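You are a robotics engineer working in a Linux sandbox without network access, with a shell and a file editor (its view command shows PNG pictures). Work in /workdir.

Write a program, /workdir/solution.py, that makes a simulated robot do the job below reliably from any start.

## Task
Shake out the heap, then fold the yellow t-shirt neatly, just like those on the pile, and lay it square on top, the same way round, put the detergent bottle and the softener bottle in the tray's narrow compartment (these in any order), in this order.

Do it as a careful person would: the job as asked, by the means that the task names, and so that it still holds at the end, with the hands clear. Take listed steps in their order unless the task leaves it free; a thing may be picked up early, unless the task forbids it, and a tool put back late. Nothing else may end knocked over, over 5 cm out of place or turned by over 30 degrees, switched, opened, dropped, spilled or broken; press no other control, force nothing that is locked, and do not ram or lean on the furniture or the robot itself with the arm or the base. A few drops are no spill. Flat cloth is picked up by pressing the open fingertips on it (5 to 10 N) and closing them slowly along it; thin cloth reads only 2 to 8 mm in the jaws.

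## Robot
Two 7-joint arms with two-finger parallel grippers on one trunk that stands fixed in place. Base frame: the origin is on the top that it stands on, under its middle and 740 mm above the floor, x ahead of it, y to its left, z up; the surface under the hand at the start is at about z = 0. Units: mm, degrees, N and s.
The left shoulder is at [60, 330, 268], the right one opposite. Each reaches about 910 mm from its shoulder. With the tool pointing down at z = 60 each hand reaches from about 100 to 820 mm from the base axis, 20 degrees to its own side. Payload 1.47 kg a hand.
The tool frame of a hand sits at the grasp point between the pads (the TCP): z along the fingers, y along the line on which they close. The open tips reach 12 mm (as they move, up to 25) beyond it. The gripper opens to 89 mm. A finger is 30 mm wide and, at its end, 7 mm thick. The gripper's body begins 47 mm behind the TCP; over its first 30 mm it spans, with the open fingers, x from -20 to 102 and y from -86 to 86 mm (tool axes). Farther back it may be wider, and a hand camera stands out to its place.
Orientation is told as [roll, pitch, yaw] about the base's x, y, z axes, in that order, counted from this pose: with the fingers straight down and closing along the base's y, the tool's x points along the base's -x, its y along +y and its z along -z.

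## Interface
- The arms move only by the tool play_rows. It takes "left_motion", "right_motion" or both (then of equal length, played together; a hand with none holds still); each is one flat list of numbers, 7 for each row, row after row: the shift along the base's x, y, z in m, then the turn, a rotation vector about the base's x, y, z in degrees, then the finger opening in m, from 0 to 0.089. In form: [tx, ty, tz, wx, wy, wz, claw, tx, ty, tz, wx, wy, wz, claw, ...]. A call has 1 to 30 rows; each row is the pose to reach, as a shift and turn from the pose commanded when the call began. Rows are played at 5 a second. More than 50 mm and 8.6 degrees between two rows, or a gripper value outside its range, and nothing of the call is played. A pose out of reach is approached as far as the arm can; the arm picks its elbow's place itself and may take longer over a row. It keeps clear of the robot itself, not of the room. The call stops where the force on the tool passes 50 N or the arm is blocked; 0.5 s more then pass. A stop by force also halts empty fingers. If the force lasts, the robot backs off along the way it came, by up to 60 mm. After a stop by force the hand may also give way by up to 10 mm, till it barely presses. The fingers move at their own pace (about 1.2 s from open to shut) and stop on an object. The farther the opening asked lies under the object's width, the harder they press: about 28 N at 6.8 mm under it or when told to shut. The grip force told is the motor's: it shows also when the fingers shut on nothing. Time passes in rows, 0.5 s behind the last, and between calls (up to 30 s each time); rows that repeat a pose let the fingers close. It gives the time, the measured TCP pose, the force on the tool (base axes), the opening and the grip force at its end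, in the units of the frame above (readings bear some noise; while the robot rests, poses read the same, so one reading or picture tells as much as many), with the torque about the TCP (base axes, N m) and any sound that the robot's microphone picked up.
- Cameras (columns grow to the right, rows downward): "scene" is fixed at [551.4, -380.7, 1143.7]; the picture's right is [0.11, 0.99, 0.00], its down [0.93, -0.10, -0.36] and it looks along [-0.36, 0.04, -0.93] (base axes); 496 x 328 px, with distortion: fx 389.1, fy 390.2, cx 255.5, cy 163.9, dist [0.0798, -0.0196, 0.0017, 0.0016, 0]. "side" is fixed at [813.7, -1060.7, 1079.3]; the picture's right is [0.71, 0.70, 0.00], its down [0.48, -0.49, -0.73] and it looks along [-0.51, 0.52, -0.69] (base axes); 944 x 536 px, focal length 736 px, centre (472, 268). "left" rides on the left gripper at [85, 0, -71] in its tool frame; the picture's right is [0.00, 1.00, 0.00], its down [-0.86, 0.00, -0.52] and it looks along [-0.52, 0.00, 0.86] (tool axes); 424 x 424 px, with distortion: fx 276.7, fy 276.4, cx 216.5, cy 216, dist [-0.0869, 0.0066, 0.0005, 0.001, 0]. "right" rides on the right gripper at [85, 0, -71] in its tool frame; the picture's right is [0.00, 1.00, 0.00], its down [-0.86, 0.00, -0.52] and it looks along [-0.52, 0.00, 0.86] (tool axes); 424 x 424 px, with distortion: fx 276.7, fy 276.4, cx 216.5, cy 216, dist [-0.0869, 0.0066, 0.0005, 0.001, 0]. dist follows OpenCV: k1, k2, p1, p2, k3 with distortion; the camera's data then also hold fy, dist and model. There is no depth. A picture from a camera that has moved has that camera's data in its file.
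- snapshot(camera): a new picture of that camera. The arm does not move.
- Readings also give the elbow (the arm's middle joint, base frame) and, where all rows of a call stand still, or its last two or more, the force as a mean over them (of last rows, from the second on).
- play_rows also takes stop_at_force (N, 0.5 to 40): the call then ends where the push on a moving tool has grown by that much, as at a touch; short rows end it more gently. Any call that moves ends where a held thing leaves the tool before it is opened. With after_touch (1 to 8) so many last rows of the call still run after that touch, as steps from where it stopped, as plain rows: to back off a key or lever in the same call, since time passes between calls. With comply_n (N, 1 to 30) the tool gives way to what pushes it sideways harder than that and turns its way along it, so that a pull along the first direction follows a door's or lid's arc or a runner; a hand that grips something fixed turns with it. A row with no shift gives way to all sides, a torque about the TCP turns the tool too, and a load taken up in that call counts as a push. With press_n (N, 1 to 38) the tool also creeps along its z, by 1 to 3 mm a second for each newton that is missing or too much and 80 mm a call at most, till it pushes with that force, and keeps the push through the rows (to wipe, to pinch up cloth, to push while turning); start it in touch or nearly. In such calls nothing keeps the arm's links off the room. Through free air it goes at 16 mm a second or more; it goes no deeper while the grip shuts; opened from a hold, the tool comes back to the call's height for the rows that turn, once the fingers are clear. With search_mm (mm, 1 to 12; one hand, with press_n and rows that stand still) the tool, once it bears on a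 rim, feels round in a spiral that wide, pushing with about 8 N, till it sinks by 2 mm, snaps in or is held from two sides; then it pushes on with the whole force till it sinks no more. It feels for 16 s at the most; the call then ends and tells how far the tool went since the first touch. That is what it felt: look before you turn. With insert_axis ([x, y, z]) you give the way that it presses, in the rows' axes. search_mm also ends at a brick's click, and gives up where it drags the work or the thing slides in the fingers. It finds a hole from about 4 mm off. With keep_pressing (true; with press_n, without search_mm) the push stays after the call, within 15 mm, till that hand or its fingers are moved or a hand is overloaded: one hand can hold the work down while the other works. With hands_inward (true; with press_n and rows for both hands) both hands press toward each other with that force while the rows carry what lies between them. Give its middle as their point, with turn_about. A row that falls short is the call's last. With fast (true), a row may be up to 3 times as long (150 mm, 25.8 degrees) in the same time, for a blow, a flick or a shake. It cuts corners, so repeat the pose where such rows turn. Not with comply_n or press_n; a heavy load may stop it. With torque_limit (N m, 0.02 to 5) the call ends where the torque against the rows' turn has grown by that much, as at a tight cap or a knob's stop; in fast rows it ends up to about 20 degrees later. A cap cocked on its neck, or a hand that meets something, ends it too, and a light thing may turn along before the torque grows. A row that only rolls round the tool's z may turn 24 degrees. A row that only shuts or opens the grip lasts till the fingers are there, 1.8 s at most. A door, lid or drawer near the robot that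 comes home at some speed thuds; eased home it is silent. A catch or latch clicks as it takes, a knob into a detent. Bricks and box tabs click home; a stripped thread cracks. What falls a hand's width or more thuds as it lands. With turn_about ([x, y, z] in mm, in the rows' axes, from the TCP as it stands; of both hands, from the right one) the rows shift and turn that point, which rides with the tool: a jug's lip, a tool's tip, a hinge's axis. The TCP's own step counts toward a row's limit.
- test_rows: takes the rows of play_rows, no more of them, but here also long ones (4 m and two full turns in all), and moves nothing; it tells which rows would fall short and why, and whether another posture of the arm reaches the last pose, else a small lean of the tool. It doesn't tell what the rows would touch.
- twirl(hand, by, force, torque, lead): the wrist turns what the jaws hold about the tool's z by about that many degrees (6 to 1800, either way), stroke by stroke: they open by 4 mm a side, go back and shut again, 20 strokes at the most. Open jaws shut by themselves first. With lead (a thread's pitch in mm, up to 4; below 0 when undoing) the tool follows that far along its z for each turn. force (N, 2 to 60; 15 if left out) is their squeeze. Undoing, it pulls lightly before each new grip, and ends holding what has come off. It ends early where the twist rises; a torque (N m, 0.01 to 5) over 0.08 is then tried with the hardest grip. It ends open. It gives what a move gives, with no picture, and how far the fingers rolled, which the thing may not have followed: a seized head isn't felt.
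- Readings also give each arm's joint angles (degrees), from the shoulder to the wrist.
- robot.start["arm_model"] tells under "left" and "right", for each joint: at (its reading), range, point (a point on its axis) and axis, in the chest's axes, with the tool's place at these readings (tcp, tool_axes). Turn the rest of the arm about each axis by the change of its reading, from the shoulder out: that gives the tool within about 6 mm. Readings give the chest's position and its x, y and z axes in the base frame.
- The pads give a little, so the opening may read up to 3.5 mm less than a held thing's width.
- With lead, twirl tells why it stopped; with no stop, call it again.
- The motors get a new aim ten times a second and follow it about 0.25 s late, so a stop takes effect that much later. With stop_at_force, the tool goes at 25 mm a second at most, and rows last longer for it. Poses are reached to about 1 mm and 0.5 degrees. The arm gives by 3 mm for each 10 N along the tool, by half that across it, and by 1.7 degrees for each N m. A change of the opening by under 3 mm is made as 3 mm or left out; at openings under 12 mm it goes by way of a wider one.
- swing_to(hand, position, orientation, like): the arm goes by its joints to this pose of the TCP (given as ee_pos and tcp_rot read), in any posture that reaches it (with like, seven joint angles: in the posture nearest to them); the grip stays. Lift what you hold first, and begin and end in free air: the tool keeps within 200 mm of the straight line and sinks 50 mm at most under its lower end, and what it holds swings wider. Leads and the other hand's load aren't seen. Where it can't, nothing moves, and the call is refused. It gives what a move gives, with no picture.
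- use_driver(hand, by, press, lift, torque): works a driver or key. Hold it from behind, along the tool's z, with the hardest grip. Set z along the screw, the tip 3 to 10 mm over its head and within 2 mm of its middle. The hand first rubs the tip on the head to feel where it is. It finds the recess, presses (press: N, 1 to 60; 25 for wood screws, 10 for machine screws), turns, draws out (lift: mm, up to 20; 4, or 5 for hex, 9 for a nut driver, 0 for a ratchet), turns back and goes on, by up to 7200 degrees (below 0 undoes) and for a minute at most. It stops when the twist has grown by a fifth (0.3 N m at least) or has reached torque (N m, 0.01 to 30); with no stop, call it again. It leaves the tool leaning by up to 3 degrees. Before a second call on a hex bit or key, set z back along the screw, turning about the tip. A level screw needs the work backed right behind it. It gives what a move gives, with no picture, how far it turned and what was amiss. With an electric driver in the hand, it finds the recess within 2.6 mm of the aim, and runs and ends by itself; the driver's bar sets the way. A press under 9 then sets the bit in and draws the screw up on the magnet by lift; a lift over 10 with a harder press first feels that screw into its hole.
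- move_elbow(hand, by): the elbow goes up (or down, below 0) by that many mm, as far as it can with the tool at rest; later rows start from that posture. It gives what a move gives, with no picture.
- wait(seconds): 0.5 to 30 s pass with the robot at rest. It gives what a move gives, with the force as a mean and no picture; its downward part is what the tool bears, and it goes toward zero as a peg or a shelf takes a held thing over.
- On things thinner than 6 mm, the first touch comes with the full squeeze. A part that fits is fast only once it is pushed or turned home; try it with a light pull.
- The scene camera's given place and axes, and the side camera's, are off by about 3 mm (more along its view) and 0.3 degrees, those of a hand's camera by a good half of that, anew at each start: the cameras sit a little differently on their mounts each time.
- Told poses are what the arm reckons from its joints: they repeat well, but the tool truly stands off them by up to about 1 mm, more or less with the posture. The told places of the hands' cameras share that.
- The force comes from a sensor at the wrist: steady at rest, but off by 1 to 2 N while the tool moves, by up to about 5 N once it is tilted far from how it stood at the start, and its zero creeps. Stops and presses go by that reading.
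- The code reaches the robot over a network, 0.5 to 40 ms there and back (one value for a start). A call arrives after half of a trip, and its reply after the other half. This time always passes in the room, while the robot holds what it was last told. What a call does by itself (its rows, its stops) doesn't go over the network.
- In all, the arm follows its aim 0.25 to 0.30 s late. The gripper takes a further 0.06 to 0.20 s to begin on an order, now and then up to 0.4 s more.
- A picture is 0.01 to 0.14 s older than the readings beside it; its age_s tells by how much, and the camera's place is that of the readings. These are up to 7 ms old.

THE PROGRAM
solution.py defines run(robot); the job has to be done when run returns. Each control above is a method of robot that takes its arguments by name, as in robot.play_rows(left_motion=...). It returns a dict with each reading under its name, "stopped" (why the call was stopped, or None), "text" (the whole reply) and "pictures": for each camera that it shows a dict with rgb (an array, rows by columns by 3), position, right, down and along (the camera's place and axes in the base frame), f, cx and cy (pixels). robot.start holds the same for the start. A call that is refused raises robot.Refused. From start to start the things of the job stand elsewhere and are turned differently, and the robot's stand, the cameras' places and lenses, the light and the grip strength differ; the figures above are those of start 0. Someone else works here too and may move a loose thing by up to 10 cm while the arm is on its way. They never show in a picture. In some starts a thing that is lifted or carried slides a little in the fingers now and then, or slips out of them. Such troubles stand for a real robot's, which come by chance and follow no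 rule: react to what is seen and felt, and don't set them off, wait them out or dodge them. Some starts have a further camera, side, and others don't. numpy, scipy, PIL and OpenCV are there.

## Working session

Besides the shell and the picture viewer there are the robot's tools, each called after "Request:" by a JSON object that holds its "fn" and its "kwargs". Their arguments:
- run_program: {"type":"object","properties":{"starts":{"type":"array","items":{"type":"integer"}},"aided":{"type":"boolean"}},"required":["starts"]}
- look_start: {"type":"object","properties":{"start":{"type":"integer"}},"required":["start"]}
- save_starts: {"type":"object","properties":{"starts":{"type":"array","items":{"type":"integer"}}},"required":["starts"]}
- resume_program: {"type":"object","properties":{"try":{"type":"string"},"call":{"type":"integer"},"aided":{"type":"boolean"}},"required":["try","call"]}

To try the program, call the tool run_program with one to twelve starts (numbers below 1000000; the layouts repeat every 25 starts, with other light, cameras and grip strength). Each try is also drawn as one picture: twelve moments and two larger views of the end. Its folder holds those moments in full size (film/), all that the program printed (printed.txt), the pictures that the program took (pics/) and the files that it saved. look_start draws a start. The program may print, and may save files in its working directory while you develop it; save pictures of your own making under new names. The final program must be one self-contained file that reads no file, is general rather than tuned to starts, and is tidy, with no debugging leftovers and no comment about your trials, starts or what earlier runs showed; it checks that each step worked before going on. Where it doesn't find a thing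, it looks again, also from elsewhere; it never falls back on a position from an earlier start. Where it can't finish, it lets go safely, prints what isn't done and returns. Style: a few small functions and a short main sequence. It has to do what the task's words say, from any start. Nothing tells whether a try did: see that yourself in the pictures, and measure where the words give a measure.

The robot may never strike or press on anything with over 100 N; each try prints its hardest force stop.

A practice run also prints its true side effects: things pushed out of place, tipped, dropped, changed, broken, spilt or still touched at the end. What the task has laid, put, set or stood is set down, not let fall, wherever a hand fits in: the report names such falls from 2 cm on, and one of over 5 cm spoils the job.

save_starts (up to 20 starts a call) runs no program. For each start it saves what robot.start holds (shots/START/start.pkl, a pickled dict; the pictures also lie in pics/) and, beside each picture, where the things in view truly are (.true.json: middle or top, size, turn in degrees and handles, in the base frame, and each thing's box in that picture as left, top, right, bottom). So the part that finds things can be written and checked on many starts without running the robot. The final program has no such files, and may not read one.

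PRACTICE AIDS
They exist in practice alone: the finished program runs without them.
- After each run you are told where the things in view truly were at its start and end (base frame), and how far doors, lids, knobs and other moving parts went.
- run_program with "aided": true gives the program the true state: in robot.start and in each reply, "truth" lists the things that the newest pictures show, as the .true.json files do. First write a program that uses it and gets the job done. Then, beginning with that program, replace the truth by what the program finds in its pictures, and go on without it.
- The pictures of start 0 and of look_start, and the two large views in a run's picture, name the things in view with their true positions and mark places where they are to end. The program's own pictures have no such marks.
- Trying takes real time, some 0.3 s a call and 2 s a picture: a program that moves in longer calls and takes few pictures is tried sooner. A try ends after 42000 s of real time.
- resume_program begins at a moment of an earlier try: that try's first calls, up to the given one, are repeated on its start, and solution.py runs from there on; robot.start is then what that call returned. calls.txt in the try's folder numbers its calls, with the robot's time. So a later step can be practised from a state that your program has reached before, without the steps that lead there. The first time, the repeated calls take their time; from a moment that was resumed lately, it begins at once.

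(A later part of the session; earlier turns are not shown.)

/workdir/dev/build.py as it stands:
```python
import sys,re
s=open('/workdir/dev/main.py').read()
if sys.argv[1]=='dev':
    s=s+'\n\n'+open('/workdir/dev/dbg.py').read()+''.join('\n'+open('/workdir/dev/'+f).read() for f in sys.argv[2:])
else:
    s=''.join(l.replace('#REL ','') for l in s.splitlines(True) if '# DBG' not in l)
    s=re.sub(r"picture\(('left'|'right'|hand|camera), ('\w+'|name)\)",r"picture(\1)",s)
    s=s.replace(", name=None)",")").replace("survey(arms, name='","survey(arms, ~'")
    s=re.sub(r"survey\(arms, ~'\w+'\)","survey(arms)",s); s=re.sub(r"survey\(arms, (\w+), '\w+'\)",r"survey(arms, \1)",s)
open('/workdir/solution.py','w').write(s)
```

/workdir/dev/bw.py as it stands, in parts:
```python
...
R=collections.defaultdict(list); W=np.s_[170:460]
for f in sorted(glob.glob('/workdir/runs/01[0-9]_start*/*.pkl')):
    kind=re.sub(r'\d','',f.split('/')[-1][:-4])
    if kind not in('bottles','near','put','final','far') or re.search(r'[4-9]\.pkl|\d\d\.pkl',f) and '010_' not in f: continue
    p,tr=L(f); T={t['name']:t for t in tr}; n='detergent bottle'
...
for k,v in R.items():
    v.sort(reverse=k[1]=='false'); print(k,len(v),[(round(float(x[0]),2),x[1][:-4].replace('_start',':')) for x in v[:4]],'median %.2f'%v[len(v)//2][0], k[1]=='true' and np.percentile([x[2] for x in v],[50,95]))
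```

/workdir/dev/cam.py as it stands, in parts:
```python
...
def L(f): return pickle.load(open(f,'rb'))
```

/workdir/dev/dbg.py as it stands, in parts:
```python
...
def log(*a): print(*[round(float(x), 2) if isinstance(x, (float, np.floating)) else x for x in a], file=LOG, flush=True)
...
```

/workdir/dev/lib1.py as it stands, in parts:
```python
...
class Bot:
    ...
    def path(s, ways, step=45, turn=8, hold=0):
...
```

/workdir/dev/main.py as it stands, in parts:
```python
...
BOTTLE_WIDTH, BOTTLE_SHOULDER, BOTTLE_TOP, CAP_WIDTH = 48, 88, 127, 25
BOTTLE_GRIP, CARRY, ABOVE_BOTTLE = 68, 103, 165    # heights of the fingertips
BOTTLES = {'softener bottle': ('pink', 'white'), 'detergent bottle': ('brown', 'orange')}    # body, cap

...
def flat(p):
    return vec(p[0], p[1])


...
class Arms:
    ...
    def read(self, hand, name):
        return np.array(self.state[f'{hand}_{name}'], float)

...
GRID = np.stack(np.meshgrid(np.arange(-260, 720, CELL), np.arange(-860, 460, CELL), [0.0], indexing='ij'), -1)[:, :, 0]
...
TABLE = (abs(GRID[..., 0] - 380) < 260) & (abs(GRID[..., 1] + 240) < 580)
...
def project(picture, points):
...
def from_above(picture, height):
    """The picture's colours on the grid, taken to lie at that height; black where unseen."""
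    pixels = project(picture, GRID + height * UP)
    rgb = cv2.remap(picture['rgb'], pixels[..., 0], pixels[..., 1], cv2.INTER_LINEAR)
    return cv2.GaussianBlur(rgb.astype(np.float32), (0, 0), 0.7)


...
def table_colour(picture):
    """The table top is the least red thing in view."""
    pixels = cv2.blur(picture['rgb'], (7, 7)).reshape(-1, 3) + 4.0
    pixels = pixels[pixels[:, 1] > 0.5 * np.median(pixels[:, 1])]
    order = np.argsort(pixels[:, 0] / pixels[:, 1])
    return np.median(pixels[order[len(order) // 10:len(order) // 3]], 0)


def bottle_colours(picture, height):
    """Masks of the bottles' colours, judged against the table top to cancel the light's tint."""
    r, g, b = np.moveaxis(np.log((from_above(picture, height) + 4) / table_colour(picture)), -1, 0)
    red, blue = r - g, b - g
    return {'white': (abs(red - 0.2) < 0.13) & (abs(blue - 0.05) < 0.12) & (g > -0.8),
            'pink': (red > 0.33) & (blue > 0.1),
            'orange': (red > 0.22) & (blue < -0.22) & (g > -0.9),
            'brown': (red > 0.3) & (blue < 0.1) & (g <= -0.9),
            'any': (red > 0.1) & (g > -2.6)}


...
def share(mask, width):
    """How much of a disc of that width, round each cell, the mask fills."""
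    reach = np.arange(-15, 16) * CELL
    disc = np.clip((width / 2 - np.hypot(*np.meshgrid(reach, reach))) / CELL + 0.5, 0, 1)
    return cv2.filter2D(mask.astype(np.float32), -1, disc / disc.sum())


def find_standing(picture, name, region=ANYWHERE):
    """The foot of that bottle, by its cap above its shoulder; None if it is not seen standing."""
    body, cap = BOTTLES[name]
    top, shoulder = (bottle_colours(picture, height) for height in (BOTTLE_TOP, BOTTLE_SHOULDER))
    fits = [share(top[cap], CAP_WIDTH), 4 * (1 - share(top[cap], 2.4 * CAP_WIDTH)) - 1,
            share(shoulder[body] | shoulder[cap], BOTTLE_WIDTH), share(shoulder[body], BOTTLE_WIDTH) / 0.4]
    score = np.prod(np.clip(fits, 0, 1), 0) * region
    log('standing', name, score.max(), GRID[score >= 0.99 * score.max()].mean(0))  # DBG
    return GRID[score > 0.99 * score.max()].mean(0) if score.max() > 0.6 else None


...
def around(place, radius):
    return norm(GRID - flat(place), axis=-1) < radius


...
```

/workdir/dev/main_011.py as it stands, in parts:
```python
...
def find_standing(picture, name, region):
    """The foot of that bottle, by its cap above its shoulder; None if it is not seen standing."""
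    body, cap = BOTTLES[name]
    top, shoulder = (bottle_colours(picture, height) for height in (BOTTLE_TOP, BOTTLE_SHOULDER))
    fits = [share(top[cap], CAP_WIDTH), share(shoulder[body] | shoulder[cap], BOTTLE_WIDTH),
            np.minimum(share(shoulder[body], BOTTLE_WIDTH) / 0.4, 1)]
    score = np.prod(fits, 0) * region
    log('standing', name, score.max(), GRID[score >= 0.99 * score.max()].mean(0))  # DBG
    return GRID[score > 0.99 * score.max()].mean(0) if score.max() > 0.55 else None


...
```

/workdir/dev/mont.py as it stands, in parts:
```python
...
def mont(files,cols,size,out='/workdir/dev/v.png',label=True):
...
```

```bash
cd /workdir/dev; cat > bw2.py <<'EOF'
import sys,glob,re,collections
from cam import *
g={'log':lambda *a:0}; exec(open('main.py').read(),g); globals().update({k:v for k,v in g.items() if k not in('project',)})
np.set_printoptions(precision=2,suppress=True,linewidth=220)
def feats(p,h):
    r,g_,b=np.moveaxis(np.log((from_above(p,h)+4)/table_colour(p)),-1,0); return r-g_,b-g_,g_
sh=share
R=collections.defaultdict(list); W=np.s_[170:460]
for f in sorted(glob.glob('/workdir/runs/01[0-9]_start*/*.pkl')):
    kind=re.sub(r'\d','',f.split('/')[-1][:-4])
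    if kind not in('bottles','near','put','final','far') or re.search(r'[5-9]\.pkl|\d\d\.pkl',f) and '010_' not in f: continue
    p,tr=L(f); T={t['name']:t for t in tr or []}; n='detergent bottle'
    A,B=[[x[W] for x in feats(p,h)] for h in (127,88)]
    org=lambda F:(F[0]>.22)&(F[1]<-.22)&(F[2]>-.9)
    capt=sh(org(A),25)
    near=np.zeros(capt.shape,bool)
    if n in T: c=flat(T[n]['centre']); near=around(c,30)[W]
    loose=(B[0]>.3)&(B[1]<.1)&(B[2]<=-.9)
    mk=lambda rb,bb,gb:(B[0]>rb)&(B[1]<.1)&(B[1]>bb)&(B[2]<=gb)
    V={'a':[capt,sh(loose|org(B),48),sh(loose,48)/.4]}
    for nm,m in {'b':mk(.42,-.5,-.8),'c':mk(.5,-.5,-.7),'d':mk(.5,-9,-.9),'e':mk(.5,-.5,-.9),'f':mk(.46,-.45,-.8)}.items():
        for q in (.2,.3):
            V[nm,q]=[capt,sh(loose|org(B),48),sh(m,48)/q]
            V[nm,q,'both']=[capt,sh(loose|org(B),48),sh(loose,48)/.4,sh(m,48)/q]
    for k,fits in V.items():
        s=np.prod(np.clip(fits,0,1),0)*TABLE[W]
        R[k,'false'].append(((s*~near).max(),f[14:]))
        if n in T and T[n]['centre'][2]<70:
            uv=project(p,c+[0,0,110])
            if 30<uv[0]<394 and 30<uv[1]<(250 if abs(uv[0]-212)>100 else 380):
                s=s*near; R[k,'true'].append((s.max(),f[14:],norm(GRID[W][s>=.99*s.max()].mean(0)-c)))
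for k,v in R.items():
    v.sort(reverse=k[1]=='false'); print(k,len(v),[(round(float(x[0]),2),x[1][:-4].replace('_start',':')) for x in v[:4]],'median %.2f'%v[len(v)//2][0], k[1]=='true' and np.percentile([x[2] for x in v],[50,95,100]))
EOF
time python3 bw2.py
```

```text
('a', 'false') 283 [(1.0, '011:57/final'), (1.0, '011:56/put2'), (1.0, '011:50/bottles3'), (1.0, '011:61/put')] median 0.15 False
('a', 'true') 216 [(0.45, '011:51/final'), (0.57, '011:50/final'), (0.67, '012:68/put2'), (0.68, '011:50/put2')] median 0.90 [ 2.24  6.34 29.83]
(('b', 0.2), 'false') 283 [(1.0, '011:60/put2'), (1.0, '011:60/put'), (1.0, '011:59/put'), (1.0, '011:56/put2')] median 0.02 False
(('b', 0.2), 'true') 216 [(0.45, '011:51/final'), (0.57, '011:50/final'), (0.72, '010:31/near00'), (0.73, '011:54/near4')] median 0.90 [ 2.24  6.62 17.14]
(('b', 0.2, 'both'), 'false') 283 [(1.0, '011:56/put2'), (1.0, '011:59/put'), (1.0, '011:60/put2'), (0.97, '011:60/put')] median 0.01 False
(('b', 0.2, 'both'), 'true') 216 [(0.45, '011:51/final'), (0.57, '011:50/final'), (0.67, '012:68/put2'), (0.68, '011:50/put2')] median 0.90 [ 2.24  6.34 29.83]
(('b', 0.3), 'false') 283 [(1.0, '011:56/put2'), (1.0, '011:60/put'), (0.99, '011:59/put'), (0.98, '011:56/put')] median 0.01 False
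(('b', 0.3), 'true') 216 [(0.45, '011:51/final'), (0.57, '011:50/final'), (0.72, '010:31/near00'), (0.73, '011:54/near4')] median 0.90 [ 2.24  6.62 13.  ]
(('b', 0.3, 'both'), 'false') 283 [(1.0, '011:56/put2'), (0.99, '011:59/put'), (0.97, '011:60/put'), (0.96, '011:56/put')] median 0.01 False
(('b', 0.3, 'both'), 'true') 216 [(0.45, '011:51/final'), (0.57, '011:50/final'), (0.65, '012:68/put2'), (0.68, '011:50/put2')] median 0.90 [ 2.24  6.34 29.61]
(('c', 0.2), 'false') 283 [(0.94, '012:71/near2'), (0.93, '012:71/near4'), (0.92, '012:71/near3'), (0.88, '011:56/put2')] median 0.01 False
(('c', 0.2), 'true') 216 [(0.45, '011:51/final'), (0.57, '011:50/final'), (0.72, '010:31/near00'), (0.73, '011:54/near4')] median 0.90 [ 2.24  6.62 17.14]
(('c', 0.2, 'both'), 'false') 283 [(0.84, '011:56/put2'), (0.71, '012:71/near2'), (0.7, '011:54/put'), (0.66, '012:71/near3')] median 0.01 False
(('c', 0.2, 'both'), 'true') 216 [(0.45, '011:51/final'), (0.57, '011:50/final'), (0.66, '012:68/put2'), (0.68, '011:50/put2')] median 0.90 [ 2.24  6.32 10.82]
(('c', 0.3), 'false') 283 [(0.64, '012:71/near4'), (0.64, '011:56/put2'), (0.64, '012:71/near2'), (0.63, '012:71/near3')] median 0.01 False
(('c', 0.3), 'true') 216 [(0.45, '011:51/final'), (0.57, '011:50/final'), (0.72, '010:31/near00'), (0.73, '011:54/near4')] median 0.90 [ 2.24  6.62 12.53]
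(('c', 0.3, 'both'), 'false') 283 [(0.64, '011:56/put2'), (0.5, '011:54/put'), (0.48, '012:71/near2'), (0.45, '012:71/near4')] median 0.00 False
(('c', 0.3, 'both'), 'true') 216 [(0.45, '011:51/final'), (0.57, '011:50/final'), (0.59, '012:68/put2'), (0.68, '011:50/put2')] median 0.90 [ 2.24  6.32 10.82]
(('d', 0.2), 'false') 283 [(1.0, '011:57/put2'), (1.0, '011:57/put'), (1.0, '011:57/final'), (1.0, '011:56/put2')] median 0.08 False
(('d', 0.2), 'true') 216 [(0.45, '011:51/final'), (0.57, '011:50/final'), (0.72, '010:31/near00'), (0.73, '011:54/near4')] median 0.90 [ 2.24  6.62 17.14]
(('d', 0.2, 'both'), 'false') 283 [(1.0, '011:57/final'), (1.0, '011:50/bottles3'), (1.0, '011:56/put2'), (0.97, '011:53/put2')] median 0.04 False
(('d', 0.2, 'both'), 'true') 216 [(0.45, '011:51/final'), (0.57, '011:50/final'), (0.66, '012:68/put2'), (0.68, '011:50/put2')] median 0.90 [ 2.24  6.32 10.82]
(('d', 0.3), 'false') 283 [(1.0, '011:57/put2'), (1.0, '011:57/final'), (1.0, '011:50/bottles3'), (0.98, '011:57/put')] median 0.05 False
(('d', 0.3), 'true') 216 [(0.45, '011:51/final'), (0.57, '011:50/final'), (0.63, '012:68/put2'), (0.69, '012:73/put2')] median 0.90 [ 2.24  6.62 13.  ]
(('d', 0.3, 'both'), 'false') 283 [(1.0, '011:57/final'), (1.0, '011:50/bottles3'), (0.94, '011:57/put2'), (0.81, '011:56/put2')] median 0.03 False
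(('d', 0.3, 'both'), 'true') 216 [(0.45, '011:51/final'), (0.46, '012:68/put2'), (0.55, '012:73/put2'), (0.57, '011:50/final')] median 0.90 [ 2.24  6.32 10.82]
(('e', 0.2), 'false') 283 [(0.94, '012:71/near2'), (0.93, '012:71/near4'), (0.92, '012:71/near3'), (0.85, '011:56/put2')] median 0.01 False
(('e', 0.2), 'true') 216 [(0.45, '011:51/final'), (0.57, '011:50/final'), (0.72, '010:31/near00'), (0.73, '011:54/near4')] median 0.90 [ 2.24  6.62 17.14]
(('e', 0.2, 'both'), 'false') 283 [(0.81, '011:56/put2'), (0.71, '012:71/near2'), (0.7, '011:54/put'), (0.66, '012:71/near3')] median 0.01 False
(('e', 0.2, 'both'), 'true') 216 [(0.45, '011:51/final'), (0.52, '012:68/put2'), (0.57, '011:50/final'), (0.68, '011:50/put2')] median 0.90 [ 2.24  6.32 10.82]
(('e', 0.3), 'false') 283 [(0.64, '012:71/near4'), (0.64, '011:56/put2'), (0.64, '012:71/near2'), (0.63, '012:71/near3')] median 0.01 False
(('e', 0.3), 'true') 216 [(0.45, '011:51/final'), (0.49, '012:68/put2'), (0.57, '011:50/final'), (0.66, '012:73/put2')] median 0.90 [ 2.24  6.57 12.11]
(('e', 0.3, 'both'), 'false') 283 [(0.64, '011:56/put2'), (0.5, '011:54/put'), (0.48, '012:71/near2'), (0.45, '012:71/near4')] median 0.00 False
(('e', 0.3, 'both'), 'true') 216 [(0.34, '012:68/put2'), (0.45, '011:51/final'), (0.53, '012:73/put2'), (0.57, '011:50/final')] median 0.90 [ 2.24  6.32 10.82]
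(('f', 0.2), 'false') 283 [(1.0, '011:56/put2'), (0.98, '011:59/put'), (0.94, '012:71/near2'), (0.93, '012:71/near4')] median 0.01 False
(('f', 0.2), 'true') 216 [(0.45, '011:51/final'), (0.57, '011:50/final'), (0.72, '010:31/near00'), (0.73, '011:54/near4')] median 0.90 [ 2.24  6.62 17.14]
(('f', 0.2, 'both'), 'false') 283 [(1.0, '011:56/put2'), (0.98, '011:59/put'), (0.83, '011:59/put2'), (0.8, '011:53/put2')] median 0.01 False
(('f', 0.2, 'both'), 'true') 216 [(0.45, '011:51/final'), (0.57, '011:50/final'), (0.66, '012:68/put2'), (0.68, '011:50/put2')] median 0.90 [ 2.24  6.32 10.82]
(('f', 0.3), 'false') 283 [(0.84, '011:56/put2'), (0.78, '011:59/put'), (0.66, '012:71/near2'), (0.65, '012:71/near4')] median 0.01 False
(('f', 0.3), 'true') 216 [(0.45, '011:51/final'), (0.57, '011:50/final'), (0.65, '012:68/put2'), (0.72, '010:31/near00')] median 0.90 [ 2.24  6.62 12.53]
(('f', 0.3, 'both'), 'false') 283 [(0.84, '011:56/put2'), (0.78, '011:59/put'), (0.62, '011:54/put'), (0.59, '011:59/put2')] median 0.01 False
(('f', 0.3, 'both'), 'true') 216 [(0.45, '011:51/final'), (0.49, '012:68/put2'), (0.57, '011:50/final'), (0.68, '011:50/put2')] median 0.90 [ 2.24  6.32 10.82]
real	2m25.994s
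user	2m22.257s
sys	0m3.712s
```

```bash
cd /workdir/dev; python3 - <<'EOF'
s=open('main.py').read()
s=s.replace("""BOTTLES = {'softener bottle': ('pink', 'white'), 'detergent bottle': ('brown', 'orange')}    # body, cap""",
"""BOTTLES = {'softener bottle': ('pink', 'pink', 'white'),    # the body's shade and hue, and the cap
           'detergent bottle': ('dark', 'brown', 'orange')}""")
s=s.replace("""            'brown': (red > 0.3) & (blue < 0.1) & (g <= -0.9),
""","""            'dark': (red > 0.3) & (blue < 0.1) & (g <= -0.9),
            'brown': (red > 0.5) & (abs(blue + 0.2) < 0.3) & (g < -0.7),
""")
s=s.replace("""    body, cap = BOTTLES[name]
""","""    body, hue, cap = BOTTLES[name]
""")
s=s.replace("""    fits = [share(top[cap], CAP_WIDTH), 4 * (1 - share(top[cap], 2.4 * CAP_WIDTH)) - 1,
            share(shoulder[body] | shoulder[cap], BOTTLE_WIDTH), share(shoulder[body], BOTTLE_WIDTH) / 0.4]
""","""    fits = [share(top[cap], CAP_WIDTH), share(shoulder[body] | shoulder[cap], BOTTLE_WIDTH),
            share(shoulder[body], BOTTLE_WIDTH) / 0.4, share(shoulder[hue], BOTTLE_WIDTH) / 0.3]
""")
s=s.replace("if score.max() > 0.6 else None","if score.max() > 0.5 else None")
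open('main.py','w').write(s)
EOF
cat bv.py; cat > bw3.py <<'EOF'
import sys,glob,re,collections
from cam import *
LOG=[]
g={'log':lambda *a:LOG.append(a)}; exec(open('main.py').read(),g); globals().update({k:v for k,v in g.items() if k not in('project',)})
np.set_printoptions(precision=2,suppress=True,linewidth=220)
R=collections.defaultdict(list)
n='softener bottle'
for f in sorted(glob.glob('/workdir/runs/01[1-9]_start*/*.pkl')):
    kind=re.sub(r'\d','',f.split('/')[-1][:-4])
    if kind not in('bottles','near','put') or re.search(r'[4-9]\.pkl|\d\d\.pkl',f): continue
    p,tr=L(f); T={t['name']:t for t in tr or []}
    near=np.zeros(TABLE.shape,bool)
    if n in T: c=flat(T[n]['centre']); near=around(c,30)
    find_standing(p,n,TABLE&~near); R['false'].append((LOG[-1][2],f[14:]))
    if n in T and T[n]['centre'][2]<70:
        uv=project(p,c+[0,0,110])
        if 30<uv[0]<394 and 30<uv[1]<(250 if abs(uv[0]-212)>100 else 380):
            find_standing(p,n,TABLE&near); R['true'].append((LOG[-1][2],f[14:],norm(LOG[-1][3]-c)))
for k,v in R.items():
    v.sort(reverse=k=='false'); print(k,len(v),[(round(float(x[0]),2),x[1][:-4].replace('_start',':')) for x in v[:6]],'median %.2f'%v[len(v)//2][0], k=='true' and np.percentile([x[2] for x in v],[50,95,100]))
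EOF
time python3 bw3.py; python3 build.py dev; python3 fake3.py 0 1 3 | tail -5
```

```text
import sys,glob,time
from cam import *
g={'log':lambda *a:LOG.append(a)}; LOG=[]; exec(open('main.py').read(),g); globals().update({k:v for k,v in g.items() if k not in('project',)})
np.set_printoptions(precision=1,suppress=True,linewidth=220)
import collections; R=collections.defaultdict(list)
for s in range(25,37):
    for f in ('bottles','far1','near00','near10','put0','put1','end'):
        try: p,tr=L(f'/workdir/runs/010_start{s}/{f}.pkl')
        except: continue
        T={t['name']:t for t in tr}
        for n in BOTTLES:
          for reg,rn in ((WORK_AREA,'work'),(TRAY_AREA,'tray')):
            if n not in T: continue
            c=flat(T[n]['centre']); present=(c[1]<-12)==(rn=='work')
            try: find_standing(p,n,reg)
            except Exception as e: print(s,f,e); continue
            sc,q=LOG[-1][2:4]
            R[f,n[:4],rn,present].append((sc,*(q-c)[:2]))
for k,v in R.items():
    v=np.array(v)
    if k[3]: print(k,'score %.2f..%.2f'%(v[:,0].min(),v[:,0].max()),'mean',v[:,1:].mean(0),'max',abs(v[:,1:]).max(0))
    elif v[:,0].max()>0.2: print(k,'FALSE max %.2f'%v[:,0].max())
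false 167 [(0.84, '011:52/near3'), (0.61, '011:54/near3'), (0.55, '012:65/near'), (0.45, '012:66/near'), (0.43, '012:69/near'), (0.4, '012:72/near')] median 0.08 False
true 107 [(0.58, '011:50/put2'), (0.84, '011:50/put'), (0.85, '012:68/put2'), (0.89, '011:50/near2'), (0.91, '011:61/put2'), (0.91, '011:56/put2')] median 0.99 [2.75 5.6  8.25]
call 53 ['shake:493', 'stack:665'] near 0 17 parts 5.0 4.0 [382. 272. 386.] [543. 288. 388.]
call 55 ['stack:670', 'fold_shirt:691'] near 9 5 parts 5.0 4.0 [419. -15. 191.] [581.   2. 191.]
call 56 ['stack:670', 'fold_shirt:691'] near 0 7 parts 5.0 4.0 [416.   6. 213.] [579.  23. 213.]
call 58 ['let_go:502', 'stack:671'] near 3 12 parts 9.0 7.0 [394. 249. 229.] [552. 227. 214.]
  time 133 calls 96
real	0m39.790s
user	0m33.619s
sys	0m6.733s
```

```bash
cd /workdir/dev; cat > /tmp/q.py <<'EOF'
import sys; sys.path.insert(0,'/workdir/dev')
from cam import *
from mont import mont
LOG=[]
g={'log':lambda *a:LOG.append(a)}; exec(open('/workdir/dev/main.py').read(),g)
ims=[]
for f in ('011_start52/near3','011_start54/near3','012_start65/near'):
    p,tr=L(f'/workdir/runs/{f}.pkl'); g['find_standing'](p,'softener bottle',g['TABLE']&~g['around'](next((t['centre'] for t in tr if t['name']=='softener bottle'),[0,0,0]),30)); q=LOG[-1][3]
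    print(f,LOG[-1],[(t['name'],t['centre']) for t in tr if 'bottle' in t['name']])
    im=p['rgb'][:,:,::-1].copy(); u=project(p,q+[0,0,127]); cv2.circle(im,tuple(int(x) for x in u),8,(0,255,0),1); ims.append(im)
mont(ims,3,424)
EOF
python3 /tmp/q.py
```

```text
011_start52/near3 ('standing', 'softener bottle', np.float32(0.84053737), array([ 384., -474.,    0.])) [('detergent bottle', [439.0, -654.0, 64.0]), ('softener bottle', [376.0, -445.0, 64.0])]
011_start54/near3 ('standing', 'softener bottle', np.float32(0.6060843), array([ 426., -590.,    0.])) [('detergent bottle', [539.0, -630.0, 64.0]), ('softener bottle', [367.0, -526.0, 64.0])]
012_start65/near ('standing', 'softener bottle', np.float32(0.54539776), array([ 342., -636.,    0.])) [('detergent bottle', [428.0, -649.0, 64.0]), ('softener bottle', [313.0, -628.0, 64.0])]
```

View /workdir/dev/v.png

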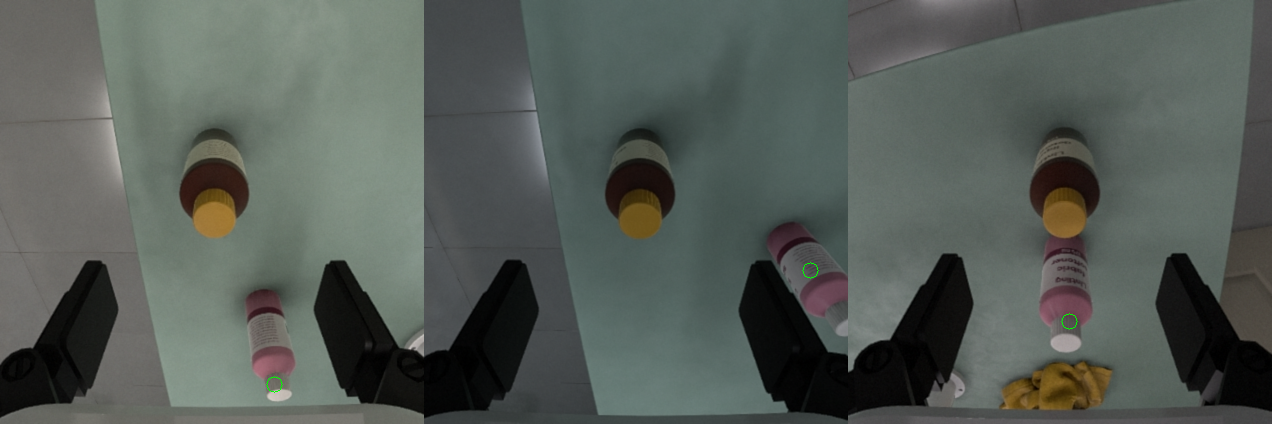

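Request:
{"fn": "run_program", "kwargs": {"starts": [57,87,88,89,90,91,92,93,94,95,96,97], "aided": true}}

```text
start 57: the program ran to its end; ended at 215 s after 115 calls; force stops 0; side effects: none; picture: runs/013_start57/film.png
truly, at the start (base frame, mm): yellow t-shirt middle [90.0, -563.0, 32.0], its own corners (two of the hem, then the upper outer ends) [[165.0, -591.0, 1.0], [95.0, -569.0, 1.0], [85.0, -453.0, 1.0], [110.0, -656.0, 1.0]], the middle of its top edge [23.0, -509.0, 5.0], 21% lying open; detergent bottle middle [557.0, -633.0, 64.0], turned 75.0 degrees; tray's narrow compartment top [303.0, 153.0, 4.0], turned 84.0 degrees; softener bottle middle [368.0, -634.0, 64.0], turned 87.0 degrees; folded yellow t-shirt middle [474.0, 137.0, 35.0], turned 84.0 degrees; folded yellow t-shirt middle [468.0, 141.0, 14.0], turned 83.0 degrees; brown offer tray middle [431.0, 140.0, 8.0], turned 84.0 degrees; door lever middle [-222.0, -1011.0, 281.0], turned to -0.0 degrees (shut 0.0, open 40.0)
truly, at the end (base frame, mm): yellow t-shirt middle [477.0, 142.0, 58.0], its own corners (two of the hem, then the upper outer ends) [[387.0, 140.0, 47.0], [396.0, 174.0, 47.0], [451.0, 134.0, 58.0], [458.0, 211.0, 47.0]], the middle of its top edge [364.0, 141.0, 49.0], 27% lying open; detergent bottle middle [305.0, 177.0, 68.0], turned -110.0 degrees; tray's narrow compartment top [303.0, 153.0, 4.0], turned 84.0 degrees; softener bottle middle [295.0, 87.0, 68.0], turned -99.0 degrees; folded yellow t-shirt middle [474.0, 137.0, 35.0], turned 84.0 degrees; folded yellow t-shirt middle [468.0, 141.0, 14.0], turned 83.0 degrees; brown offer tray middle [431.0, 140.0, 8.0], turned 84.0 degrees
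truly, parts that move: door lever turns from 0 (shut) to 40 (open) degrees: -0 at the start, -0 to -0 on the way, -0 at the end

start 87: the program ran to its end; ended at 217 s after 118 calls; force stops 0; side effects: none; picture: runs/013_start87/film.png
truly, at the start (base frame, mm): yellow t-shirt middle [67.0, -582.0, 32.0], its own corners (two of the hem, then the upper outer ends) [[146.0, -591.0, 1.0], [73.0, -586.0, 1.0], [36.0, -476.0, 1.0], [108.0, -667.0, 1.0]], the middle of its top edge [-11.0, -544.0, 5.0], 21% lying open; detergent bottle middle [547.0, -660.0, 64.0], turned 115.0 degrees; tray's narrow compartment top [318.0, 131.0, 4.0], turned 89.0 degrees; softener bottle middle [439.0, -646.0, 64.0], turned 105.0 degrees; folded yellow t-shirt middle [489.0, 130.0, 35.0], turned 89.0 degrees; folded yellow t-shirt middle [483.0, 130.0, 14.0], turned 88.0 degrees; brown offer tray middle [446.0, 129.0, 8.0], turned 89.0 degrees
truly, at the end (base frame, mm): yellow t-shirt middle [494.0, 128.0, 58.0], its own corners (two of the hem, then the upper outer ends) [[399.0, 117.0, 48.0], [405.0, 154.0, 47.0], [478.0, 94.0, 54.0], [465.0, 170.0, 46.0]], the middle of its top edge [384.0, 136.0, 57.0], 27% lying open; detergent bottle middle [320.0, 156.0, 68.0], turned -154.0 degrees; tray's narrow compartment top [318.0, 131.0, 4.0], turned 89.0 degrees; softener bottle middle [318.0, 66.0, 68.0], turned -76.0 degrees; folded yellow t-shirt middle [489.0, 130.0, 35.0], turned 89.0 degrees; folded yellow t-shirt middle [483.0, 130.0, 14.0], turned 88.0 degrees; brown offer tray middle [446.0, 129.0, 8.0], turned 89.0 degrees
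Going for a bottle again: stopped in row 1 (right hand): the held thing left the tool; the commanded pose is now the measured one

start 88: the program ran to its end; ended at 199 s after 101 calls; force stops 0; side effects: none; picture: runs/013_start88/film.png
truly, at the start (base frame, mm): yellow t-shirt middle [64.0, -555.0, 32.0], its own corners (two of the hem, then the upper outer ends) [[143.0, -554.0, 1.0], [70.0, -559.0, 1.0], [19.0, -454.0, 1.0], [115.0, -635.0, 1.0]], the middle of its top edge [-19.0, -528.0, 5.0], 21% lying open; detergent bottle middle [519.0, -629.0, 64.0], turned 78.0 degrees; tray's narrow compartment top [292.0, 148.0, 4.0], turned 90.0 degrees; softener bottle middle [437.0, -654.0, 64.0], turned 102.0 degrees; folded yellow t-shirt middle [463.0, 150.0, 35.0], turned 91.0 degrees; folded yellow t-shirt middle [456.0, 149.0, 14.0], turned 90.0 degrees; brown offer tray middle [420.0, 148.0, 8.0], turned 90.0 degrees
truly, at the end (base frame, mm): yellow t-shirt middle [476.0, 154.0, 59.0], its own corners (two of the hem, then the upper outer ends) [[381.0, 129.0, 47.0], [431.0, 179.0, 56.0], [462.0, 153.0, 56.0], [444.0, 209.0, 47.0]], the middle of its top edge [357.0, 154.0, 47.0], 29% lying open; detergent bottle middle [293.0, 175.0, 68.0], turned 152.0 degrees; tray's narrow compartment top [292.0, 148.0, 4.0], turned 90.0 degrees; softener bottle middle [295.0, 85.0, 68.0], turned -79.0 degrees; folded yellow t-shirt middle [463.0, 150.0, 35.0], turned 91.0 degrees; folded yellow t-shirt middle [456.0, 149.0, 14.0], turned 90.0 degrees; brown offer tray middle [420.0, 148.0, 8.0], turned 90.0 degrees

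start 89: the program ran to its end; ended at 197 s after 103 calls; force stops 0; side effects: none; picture: runs/013_start89/film.png
truly, at the start (base frame, mm): yellow t-shirt middle [50.0, -668.0, 32.0], its own corners (two of the hem, then the upper outer ends) [[129.0, -660.0, 1.0], [57.0, -671.0, 1.0], [-3.0, -570.0, 1.0], [108.0, -742.0, 1.0]], the middle of its top edge [-34.0, -647.0, 5.0], 21% lying open; detergent bottle middle [514.0, -625.0, 64.0], turned 119.0 degrees; tray's narrow compartment top [292.0, 181.0, 4.0], turned 81.0 degrees; softener bottle middle [374.0, -626.0, 64.0], turned 81.0 degrees; folded yellow t-shirt middle [461.0, 156.0, 35.0], turned 81.0 degrees; folded yellow t-shirt middle [455.0, 163.0, 14.0], turned 80.0 degrees; brown offer tray middle [419.0, 161.0, 8.0], turned 81.0 degrees; door lever middle [-222.0, -1011.0, 281.0], turned to -0.0 degrees (shut 0.0, open 40.0)
truly, at the end (base frame, mm): yellow t-shirt middle [467.0, 153.0, 60.0], its own corners (two of the hem, then the upper outer ends) [[372.0, 139.0, 47.0], [399.0, 173.0, 51.0], [434.0, 152.0, 51.0], [456.0, 211.0, 49.0]], the middle of its top edge [352.0, 169.0, 47.0], 27% lying open; detergent bottle middle [294.0, 208.0, 68.0], turned -71.0 degrees; tray's narrow compartment top [292.0, 181.0, 4.0], turned 81.0 degrees; softener bottle middle [281.0, 117.0, 68.0], turned -107.0 degrees; folded yellow t-shirt middle [461.0, 156.0, 35.0], turned 81.0 degrees; folded yellow t-shirt middle [455.0, 163.0, 14.0], turned 80.0 degrees; brown offer tray middle [419.0, 161.0, 8.0], turned 81.0 degrees
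truly, parts that move: door lever turns from 0 (shut) to 40 (open) degrees: -0 at the start, -0 to -0 on the way, -0 at the end

start 90: the program ran to its end; ended at 198 s after 102 calls; force stops 0; side effects: none; picture: runs/013_start90/film.png
truly, at the start (base frame, mm): yellow t-shirt middle [-14.0, -550.0, 32.0], its own corners (two of the hem, then the upper outer ends) [[65.0, -556.0, 1.0], [-8.0, -554.0, 1.0], [-49.0, -445.0, 1.0], [29.0, -634.0, 1.0]], the middle of its top edge [-94.0, -515.0, 5.0], 20% lying open; detergent bottle middle [428.0, -649.0, 64.0], turned 116.0 degrees; tray's narrow compartment top [201.0, 198.0, 4.0], turned 83.0 degrees; softener bottle middle [313.0, -628.0, 64.0], turned 65.0 degrees; folded yellow t-shirt middle [372.0, 178.0, 35.0], turned 83.0 degrees; folded yellow t-shirt middle [366.0, 183.0, 14.0], turned 82.0 degrees; brown offer tray middle [329.0, 182.0, 8.0], turned 83.0 degrees
truly, at the end (base frame, mm): yellow t-shirt middle [379.0, 176.0, 59.0], its own corners (two of the hem, then the upper outer ends) [[271.0, 179.0, 47.0], [281.0, 208.0, 47.0], [364.0, 167.0, 63.0], [368.0, 231.0, 47.0]], the middle of its top edge [271.0, 190.0, 63.0], 27% lying open; detergent bottle middle [204.0, 228.0, 68.0], turned -150.0 degrees; tray's narrow compartment top [201.0, 198.0, 4.0], turned 83.0 degrees; softener bottle middle [188.0, 136.0, 68.0], turned -124.0 degrees; folded yellow t-shirt middle [372.0, 178.0, 35.0], turned 83.0 degrees; folded yellow t-shirt middle [366.0, 183.0, 14.0], turned 82.0 degrees; brown offer tray middle [329.0, 182.0, 8.0], turned 83.0 degrees

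start 91: the program ran to its end; ended at 383 s after 248 calls; force stops 0; side effects: none; picture: runs/013_start91/film.png
truly, at the start (base frame, mm): yellow t-shirt middle [105.0, -542.0, 32.0], its own corners (two of the hem, then the upper outer ends) [[182.0, -560.0, 1.0], [110.0, -547.0, 1.0], [85.0, -433.0, 1.0], [135.0, -631.0, 1.0]], the middle of its top edge [30.0, -496.0, 5.0], 20% lying open; detergent bottle middle [473.0, -647.0, 64.0], turned 81.0 degrees; tray's narrow compartment top [300.0, 199.0, 4.0], turned 78.0 degrees; softener bottle middle [394.0, -626.0, 64.0], turned 97.0 degrees; folded yellow t-shirt middle [468.0, 166.0, 35.0], turned 79.0 degrees; folded yellow t-shirt middle [462.0, 172.0, 14.0], turned 78.0 degrees; brown offer tray middle [425.0, 173.0, 8.0], turned 78.0 degrees
truly, at the end (base frame, mm): yellow t-shirt middle [477.0, 163.0, 60.0], its own corners (two of the hem, then the upper outer ends) [[400.0, 174.0, 47.0], [391.0, 205.0, 47.0], [458.0, 162.0, 62.0], [447.0, 222.0, 47.0]], the middle of its top edge [367.0, 195.0, 47.0], 26% lying open; detergent bottle middle [291.0, -67.0, 64.0], turned -176.0 degrees; tray's narrow compartment top [300.0, 199.0, 4.0], turned 78.0 degrees; softener bottle middle [394.0, -626.0, 64.0], turned 97.0 degrees; folded yellow t-shirt middle [468.0, 166.0, 35.0], turned 79.0 degrees; folded yellow t-shirt middle [462.0, 172.0, 14.0], turned 78.0 degrees; brown offer tray middle [425.0, 173.0, 8.0], turned 78.0 degrees
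Going for a bottle again: stopped in row 5 (right hand): the held thing left the tool; the commanded pose is now the measured one
Going for a bottle again: it is no longer where it was
Going for a bottle again: it is no longer where it was
Going for a bottle again: it is no longer where it was
Going for a bottle again: it is no longer where it was
Going for a bottle again: it is no longer where it was
Going for a bottle again: it is no longer where it was
Going for a bottle again: it is no longer where it was
Going for a bottle again: it is no longer where it was
Going for a bottle again: it is no longer where it was
Going for a bottle again: it is no longer where it was
Going for a bottle again: it is no longer where it was
Going for a bottle again: it is no longer where it was
Going for a bottle again: it is no longer where it was
Going for a bottle again: it is no longer where it was
Going for a bottle again: it is no longer where it was
Going for a bottle again: it is no longer where it was
Going for a bottle again: it is no longer where it was
Going for a bottle again: it is no longer where it was
Going for a bottle again: it is no longer where it was
Going for a bottle again: it is no longer where it was
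Going for a bottle again: it is no longer where it was
Going for a bottle again: it is no longer where it was
Going for a bottle again: it is no longer where it was
Not done: the softener bottle and the detergent bottle could not be put in the tray

start 92: the program ran to its end; ended at 214 s after 102 calls; force stops 0; side effects: none; picture: runs/013_start92/film.png
truly, at the start (base frame, mm): yellow t-shirt middle [-13.0, -577.0, 32.0], its own corners (two of the hem, then the upper outer ends) [[64.0, -558.0, 1.0], [-6.0, -579.0, 1.0], [-80.0, -489.0, 1.0], [55.0, -642.0, 1.0]], the middle of its top edge [-100.0, -570.0, 5.0], 20% lying open; detergent bottle middle [419.0, -639.0, 64.0], turned 86.0 degrees; tray's narrow compartment top [197.0, 158.0, 4.0], turned 80.0 degrees; softener bottle middle [310.0, -633.0, 64.0], turned 92.0 degrees; folded yellow t-shirt middle [367.0, 130.0, 35.0], turned 81.0 degrees; folded yellow t-shirt middle [361.0, 137.0, 14.0], turned 80.0 degrees; brown offer tray middle [324.0, 136.0, 8.0], turned 80.0 degrees
truly, at the end (base frame, mm): yellow t-shirt middle [375.0, 132.0, 60.0], its own corners (two of the hem, then the upper outer ends) [[274.0, 134.0, 47.0], [282.0, 156.0, 47.0], [374.0, 130.0, 50.0], [360.0, 190.0, 47.0]], the middle of its top edge [268.0, 157.0, 62.0], 26% lying open; detergent bottle middle [203.0, 188.0, 68.0], turned 169.0 degrees; tray's narrow compartment top [197.0, 158.0, 4.0], turned 80.0 degrees; softener bottle middle [188.0, 99.0, 68.0], turned -98.0 degrees; folded yellow t-shirt middle [367.0, 130.0, 35.0], turned 81.0 degrees; folded yellow t-shirt middle [361.0, 137.0, 14.0], turned 80.0 degrees; brown offer tray middle [324.0, 136.0, 8.0], turned 80.0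 degrees

start 93: the program ran to its end; ended at 269 s after 145 calls; force stops 0; side effects: none; picture: runs/013_start93/film.png
truly, at the start (base frame, mm): yellow t-shirt middle [-50.0, -646.0, 32.0], its own corners (two of the hem, then the upper outer ends) [[30.0, -647.0, 1.0], [-43.0, -650.0, 1.0], [-92.0, -544.0, 1.0], [-1.0, -727.0, 1.0]], the middle of its top edge [-132.0, -617.0, 5.0], 21% lying open; detergent bottle middle [415.0, -653.0, 64.0], turned 84.0 degrees; tray's narrow compartment top [211.0, 171.0, 4.0], turned 88.0 degrees; softener bottle middle [261.0, -629.0, 64.0], turned 76.0 degrees; folded yellow t-shirt middle [383.0, 166.0, 35.0], turned 88.0 degrees; folded yellow t-shirt middle [376.0, 167.0, 14.0], turned 87.0 degrees; brown offer tray middle [340.0, 166.0, 8.0], turned 88.0 degrees
truly, at the end (base frame, mm): yellow t-shirt middle [392.0, 164.0, 59.0], its own corners (two of the hem, then the upper outer ends) [[301.0, 150.0, 47.0], [293.0, 179.0, 47.0], [373.0, 147.0, 51.0], [375.0, 217.0, 47.0]], the middle of its top edge [278.0, 169.0, 60.0], 27% lying open; detergent bottle middle [215.0, 195.0, 68.0], turned -30.0 degrees; tray's narrow compartment top [211.0, 171.0, 4.0], turned 88.0 degrees; softener bottle middle [207.0, 102.0, 68.0], turned -8.0 degrees; folded yellow t-shirt middle [383.0, 166.0, 35.0], turned 88.0 degrees; folded yellow t-shirt middle [376.0, 167.0, 14.0], turned 87.0 degrees; brown offer tray middle [340.0, 166.0, 8.0], turned 88.0 degrees
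truly, parts that move: door lever turns from 0 (shut) to 40 (open) degrees: -0 at the start, -0 to -0 on the way, -0 at the end
Going for a bottle again: stopped in row 13 (right hand): the held thing left the tool; the commanded pose is now the measured one
Going for a bottle again: stopped in row 1 (right hand): the held thing left the tool; the commanded pose is now the measured one
Going for a bottle again: stopped in row 8 (right hand): the held thing left the tool; the commanded pose is now the measured one
Going for a bottle again: stopped in row 10 (right hand): the held thing left the tool; the commanded pose is now the measured one

start 94: the program ran to its end; ended at 224 s after 115 calls; force stops 0; side effects: none; picture: runs/013_start94/film.png
truly, at the start (base frame, mm): yellow t-shirt middle [48.0, -555.0, 32.0], its own corners (two of the hem, then the upper outer ends) [[124.0, -579.0, 1.0], [53.0, -560.0, 1.0], [37.0, -445.0, 1.0], [72.0, -646.0, 1.0]], the middle of its top edge [-23.0, -504.0, 5.0], 21% lying open; detergent bottle middle [524.0, -643.0, 64.0], turned 89.0 degrees; tray's narrow compartment top [292.0, 212.0, 4.0], turned 78.0 degrees; softener bottle middle [397.0, -650.0, 64.0], turned 87.0 degrees; folded yellow t-shirt middle [460.0, 178.0, 35.0], turned 78.0 degrees; door lever middle [-222.0, -1011.0, 281.0], turned to -0.0 degrees (shut 0.0, open 40.0); folded yellow t-shirt middle [455.0, 183.0, 14.0], turned 77.0 degrees; brown offer tray middle [418.0, 185.0, 8.0], turned 78.0 degrees
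truly, at the end (base frame, mm): yellow t-shirt middle [475.0, 176.0, 59.0], its own corners (two of the hem, then the upper outer ends) [[389.0, 179.0, 47.0], [409.0, 211.0, 55.0], [439.0, 167.0, 55.0], [471.0, 238.0, 48.0]], the middle of its top edge [358.0, 190.0, 48.0], 27% lying open; detergent bottle middle [297.0, 237.0, 68.0], turned 160.0 degrees; tray's narrow compartment top [292.0, 212.0, 4.0], turned 78.0 degrees; softener bottle middle [276.0, 149.0, 68.0], turned -110.0 degrees; folded yellow t-shirt middle [460.0, 178.0, 35.0], turned 78.0 degrees; folded yellow t-shirt middle [455.0, 183.0, 14.0], turned 77.0 degrees; brown offer tray middle [418.0, 185.0, 8.0], turned 78.0 degrees
truly, parts that move: door lever turns from 0 (shut) to 40 (open) degrees: -0 at the start, -0 to -0 on the way, -0 at the end
Going for a bottle again: stopped in row 25 (right hand): the held thing left the tool; the commanded pose is now the measured one

start 95: the program ran to its end; ended at 188 s after 102 calls; force stops 0; side effects: none; picture: runs/013_start95/film.png
truly, at the start (base frame, mm): yellow t-shirt middle [121.0, -663.0, 32.0], its own corners (two of the hem, then the upper outer ends) [[201.0, -655.0, 1.0], [128.0, -667.0, 1.0], [67.0, -567.0, 1.0], [180.0, -738.0, 1.0]], the middle of its top edge [36.0, -645.0, 5.0], 21% lying open; detergent bottle middle [483.0, -664.0, 64.0], turned 78.0 degrees; tray's narrow compartment top [293.0, 148.0, 4.0], turned 101.0 degrees; softener bottle middle [369.0, -638.0, 64.0], turned 101.0 degrees; door lever middle [-222.0, -1011.0, 281.0], turned to -0.0 degrees (shut 0.0, open 40.0); folded yellow t-shirt middle [461.0, 183.0, 35.0], turned 101.0 degrees; brown offer tray middle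 [419.0, 173.0, 8.0], turned 101.0 degrees; folded yellow t-shirt middle [453.0, 175.0, 14.0], turned 100.0 degrees
truly, at the end (base frame, mm): yellow t-shirt middle [471.0, 186.0, 59.0], its own corners (two of the hem, then the upper outer ends) [[389.0, 154.0, 47.0], [411.0, 192.0, 53.0], [450.0, 178.0, 59.0], [422.0, 235.0, 47.0]], the middle of its top edge [359.0, 166.0, 53.0], 27% lying open; detergent bottle middle [285.0, 178.0, 68.0], turned -167.0 degrees; tray's narrow compartment top [293.0, 148.0, 4.0], turned 101.0 degrees; softener bottle middle [302.0, 87.0, 68.0], turned -69.0 degrees; folded yellow t-shirt middle [461.0, 183.0, 35.0], turned 101.0 degrees; folded yellow t-shirt middle [453.0, 175.0, 14.0], turned 100.0 degrees; brown offer tray middle [419.0, 173.0, 8.0], turned 101.0 degrees
truly, parts that move: door lever turns from 0 (shut) to 40 (open) degrees: -0 at the start, -0 to -0 on the way, -0 at the end

start 96: the program ran to its end; ended at 219 s after 112 calls; force stops 0; side effects: none; picture: runs/013_start96/film.png
truly, at the start (base frame, mm): yellow t-shirt middle [1.0, -673.0, 32.0], its own corners (two of the hem, then the upper outer ends) [[79.0, -657.0, 1.0], [9.0, -675.0, 1.0], [-62.0, -582.0, 1.0], [67.0, -741.0, 1.0]], the middle of its top edge [-85.0, -662.0, 5.0], 21% lying open; detergent bottle middle [390.0, -649.0, 64.0], turned 88.0 degrees; tray's narrow compartment top [203.0, 187.0, 4.0], turned 84.0 degrees; softener bottle middle [320.0, -646.0, 64.0], turned 97.0 degrees; folded yellow t-shirt middle [374.0, 171.0, 35.0], turned 85.0 degrees; folded yellow t-shirt middle [368.0, 176.0, 14.0], turned 84.0 degrees; brown offer tray middle [331.0, 174.0, 8.0], turned 84.0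 degrees
truly, at the end (base frame, mm): yellow t-shirt middle [385.0, 170.0, 59.0], its own corners (two of the hem, then the upper outer ends) [[303.0, 170.0, 47.0], [310.0, 187.0, 49.0], [357.0, 160.0, 64.0], [377.0, 233.0, 47.0]], the middle of its top edge [267.0, 173.0, 47.0], 27% lying open; detergent bottle middle [203.0, 213.0, 68.0], turned 176.0 degrees; tray's narrow compartment top [203.0, 187.0, 4.0], turned 84.0 degrees; softener bottle middle [193.0, 120.0, 68.0], turned -15.0 degrees; folded yellow t-shirt middle [374.0, 171.0, 35.0], turned 85.0 degrees; folded yellow t-shirt middle [368.0, 176.0, 14.0], turned 84.0 degrees; brown offer tray middle [331.0, 174.0, 8.0], turned 84.0 degrees
Going for a bottle again: stopped in row 13 (right hand): the held thing left the tool; the commanded pose is now the measured one

start 97: the program ran to its end; ended at 231 s after 123 calls; force stops 0; side effects: none; picture: runs/013_start97/film.png
truly, at the start (base frame, mm): yellow t-shirt middle [-52.0, -649.0, 32.0], its own corners (two of the hem, then the upper outer ends) [[27.0, -654.0, 1.0], [-46.0, -653.0, 1.0], [-90.0, -545.0, 1.0], [-7.0, -732.0, 1.0]], the middle of its top edge [-133.0, -616.0, 5.0], 21% lying open; detergent bottle middle [411.0, -640.0, 64.0], turned 117.0 degrees; tray's narrow compartment top [208.0, 163.0, 4.0], turned 87.0 degrees; softener bottle middle [291.0, -636.0, 64.0], turned 87.0 degrees; folded yellow t-shirt middle [380.0, 155.0, 35.0], turned 87.0 degrees; folded yellow t-shirt middle [373.0, 157.0, 14.0], turned 86.0 degrees; brown offer tray middle [337.0, 156.0, 8.0], turned 87.0 degrees
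truly, at the end (base frame, mm): yellow t-shirt middle [393.0, 157.0, 59.0], its own corners (two of the hem, then the upper outer ends) [[294.0, 141.0, 47.0], [301.0, 173.0, 52.0], [370.0, 157.0, 51.0], [389.0, 214.0, 47.0]], the middle of its top edge [283.0, 151.0, 57.0], 26% lying open; detergent bottle middle [208.0, 194.0, 68.0], turned 63.0 degrees; tray's narrow compartment top [208.0, 163.0, 4.0], turned 87.0 degrees; softener bottle middle [203.0, 102.0, 68.0], turned -103.0 degrees; folded yellow t-shirt middle [380.0, 155.0, 35.0], turned 87.0 degrees; folded yellow t-shirt middle [373.0, 157.0, 14.0], turned 86.0 degrees; brown offer tray middle [337.0, 156.0, 8.0], turned 87.0 degrees
truly, parts that move: door lever turns from 0 (shut) to 40 (open) degrees: -0 at the start, -0 to -0 on the way, -0 at the end
Going for a bottle again: stopped in row 9 (right hand): the held thing left the tool; the commanded pose is now the measured one
Going for a bottle again: stopped in row 19 (right hand): the held thing left the tool; the commanded pose is now the measured one
```

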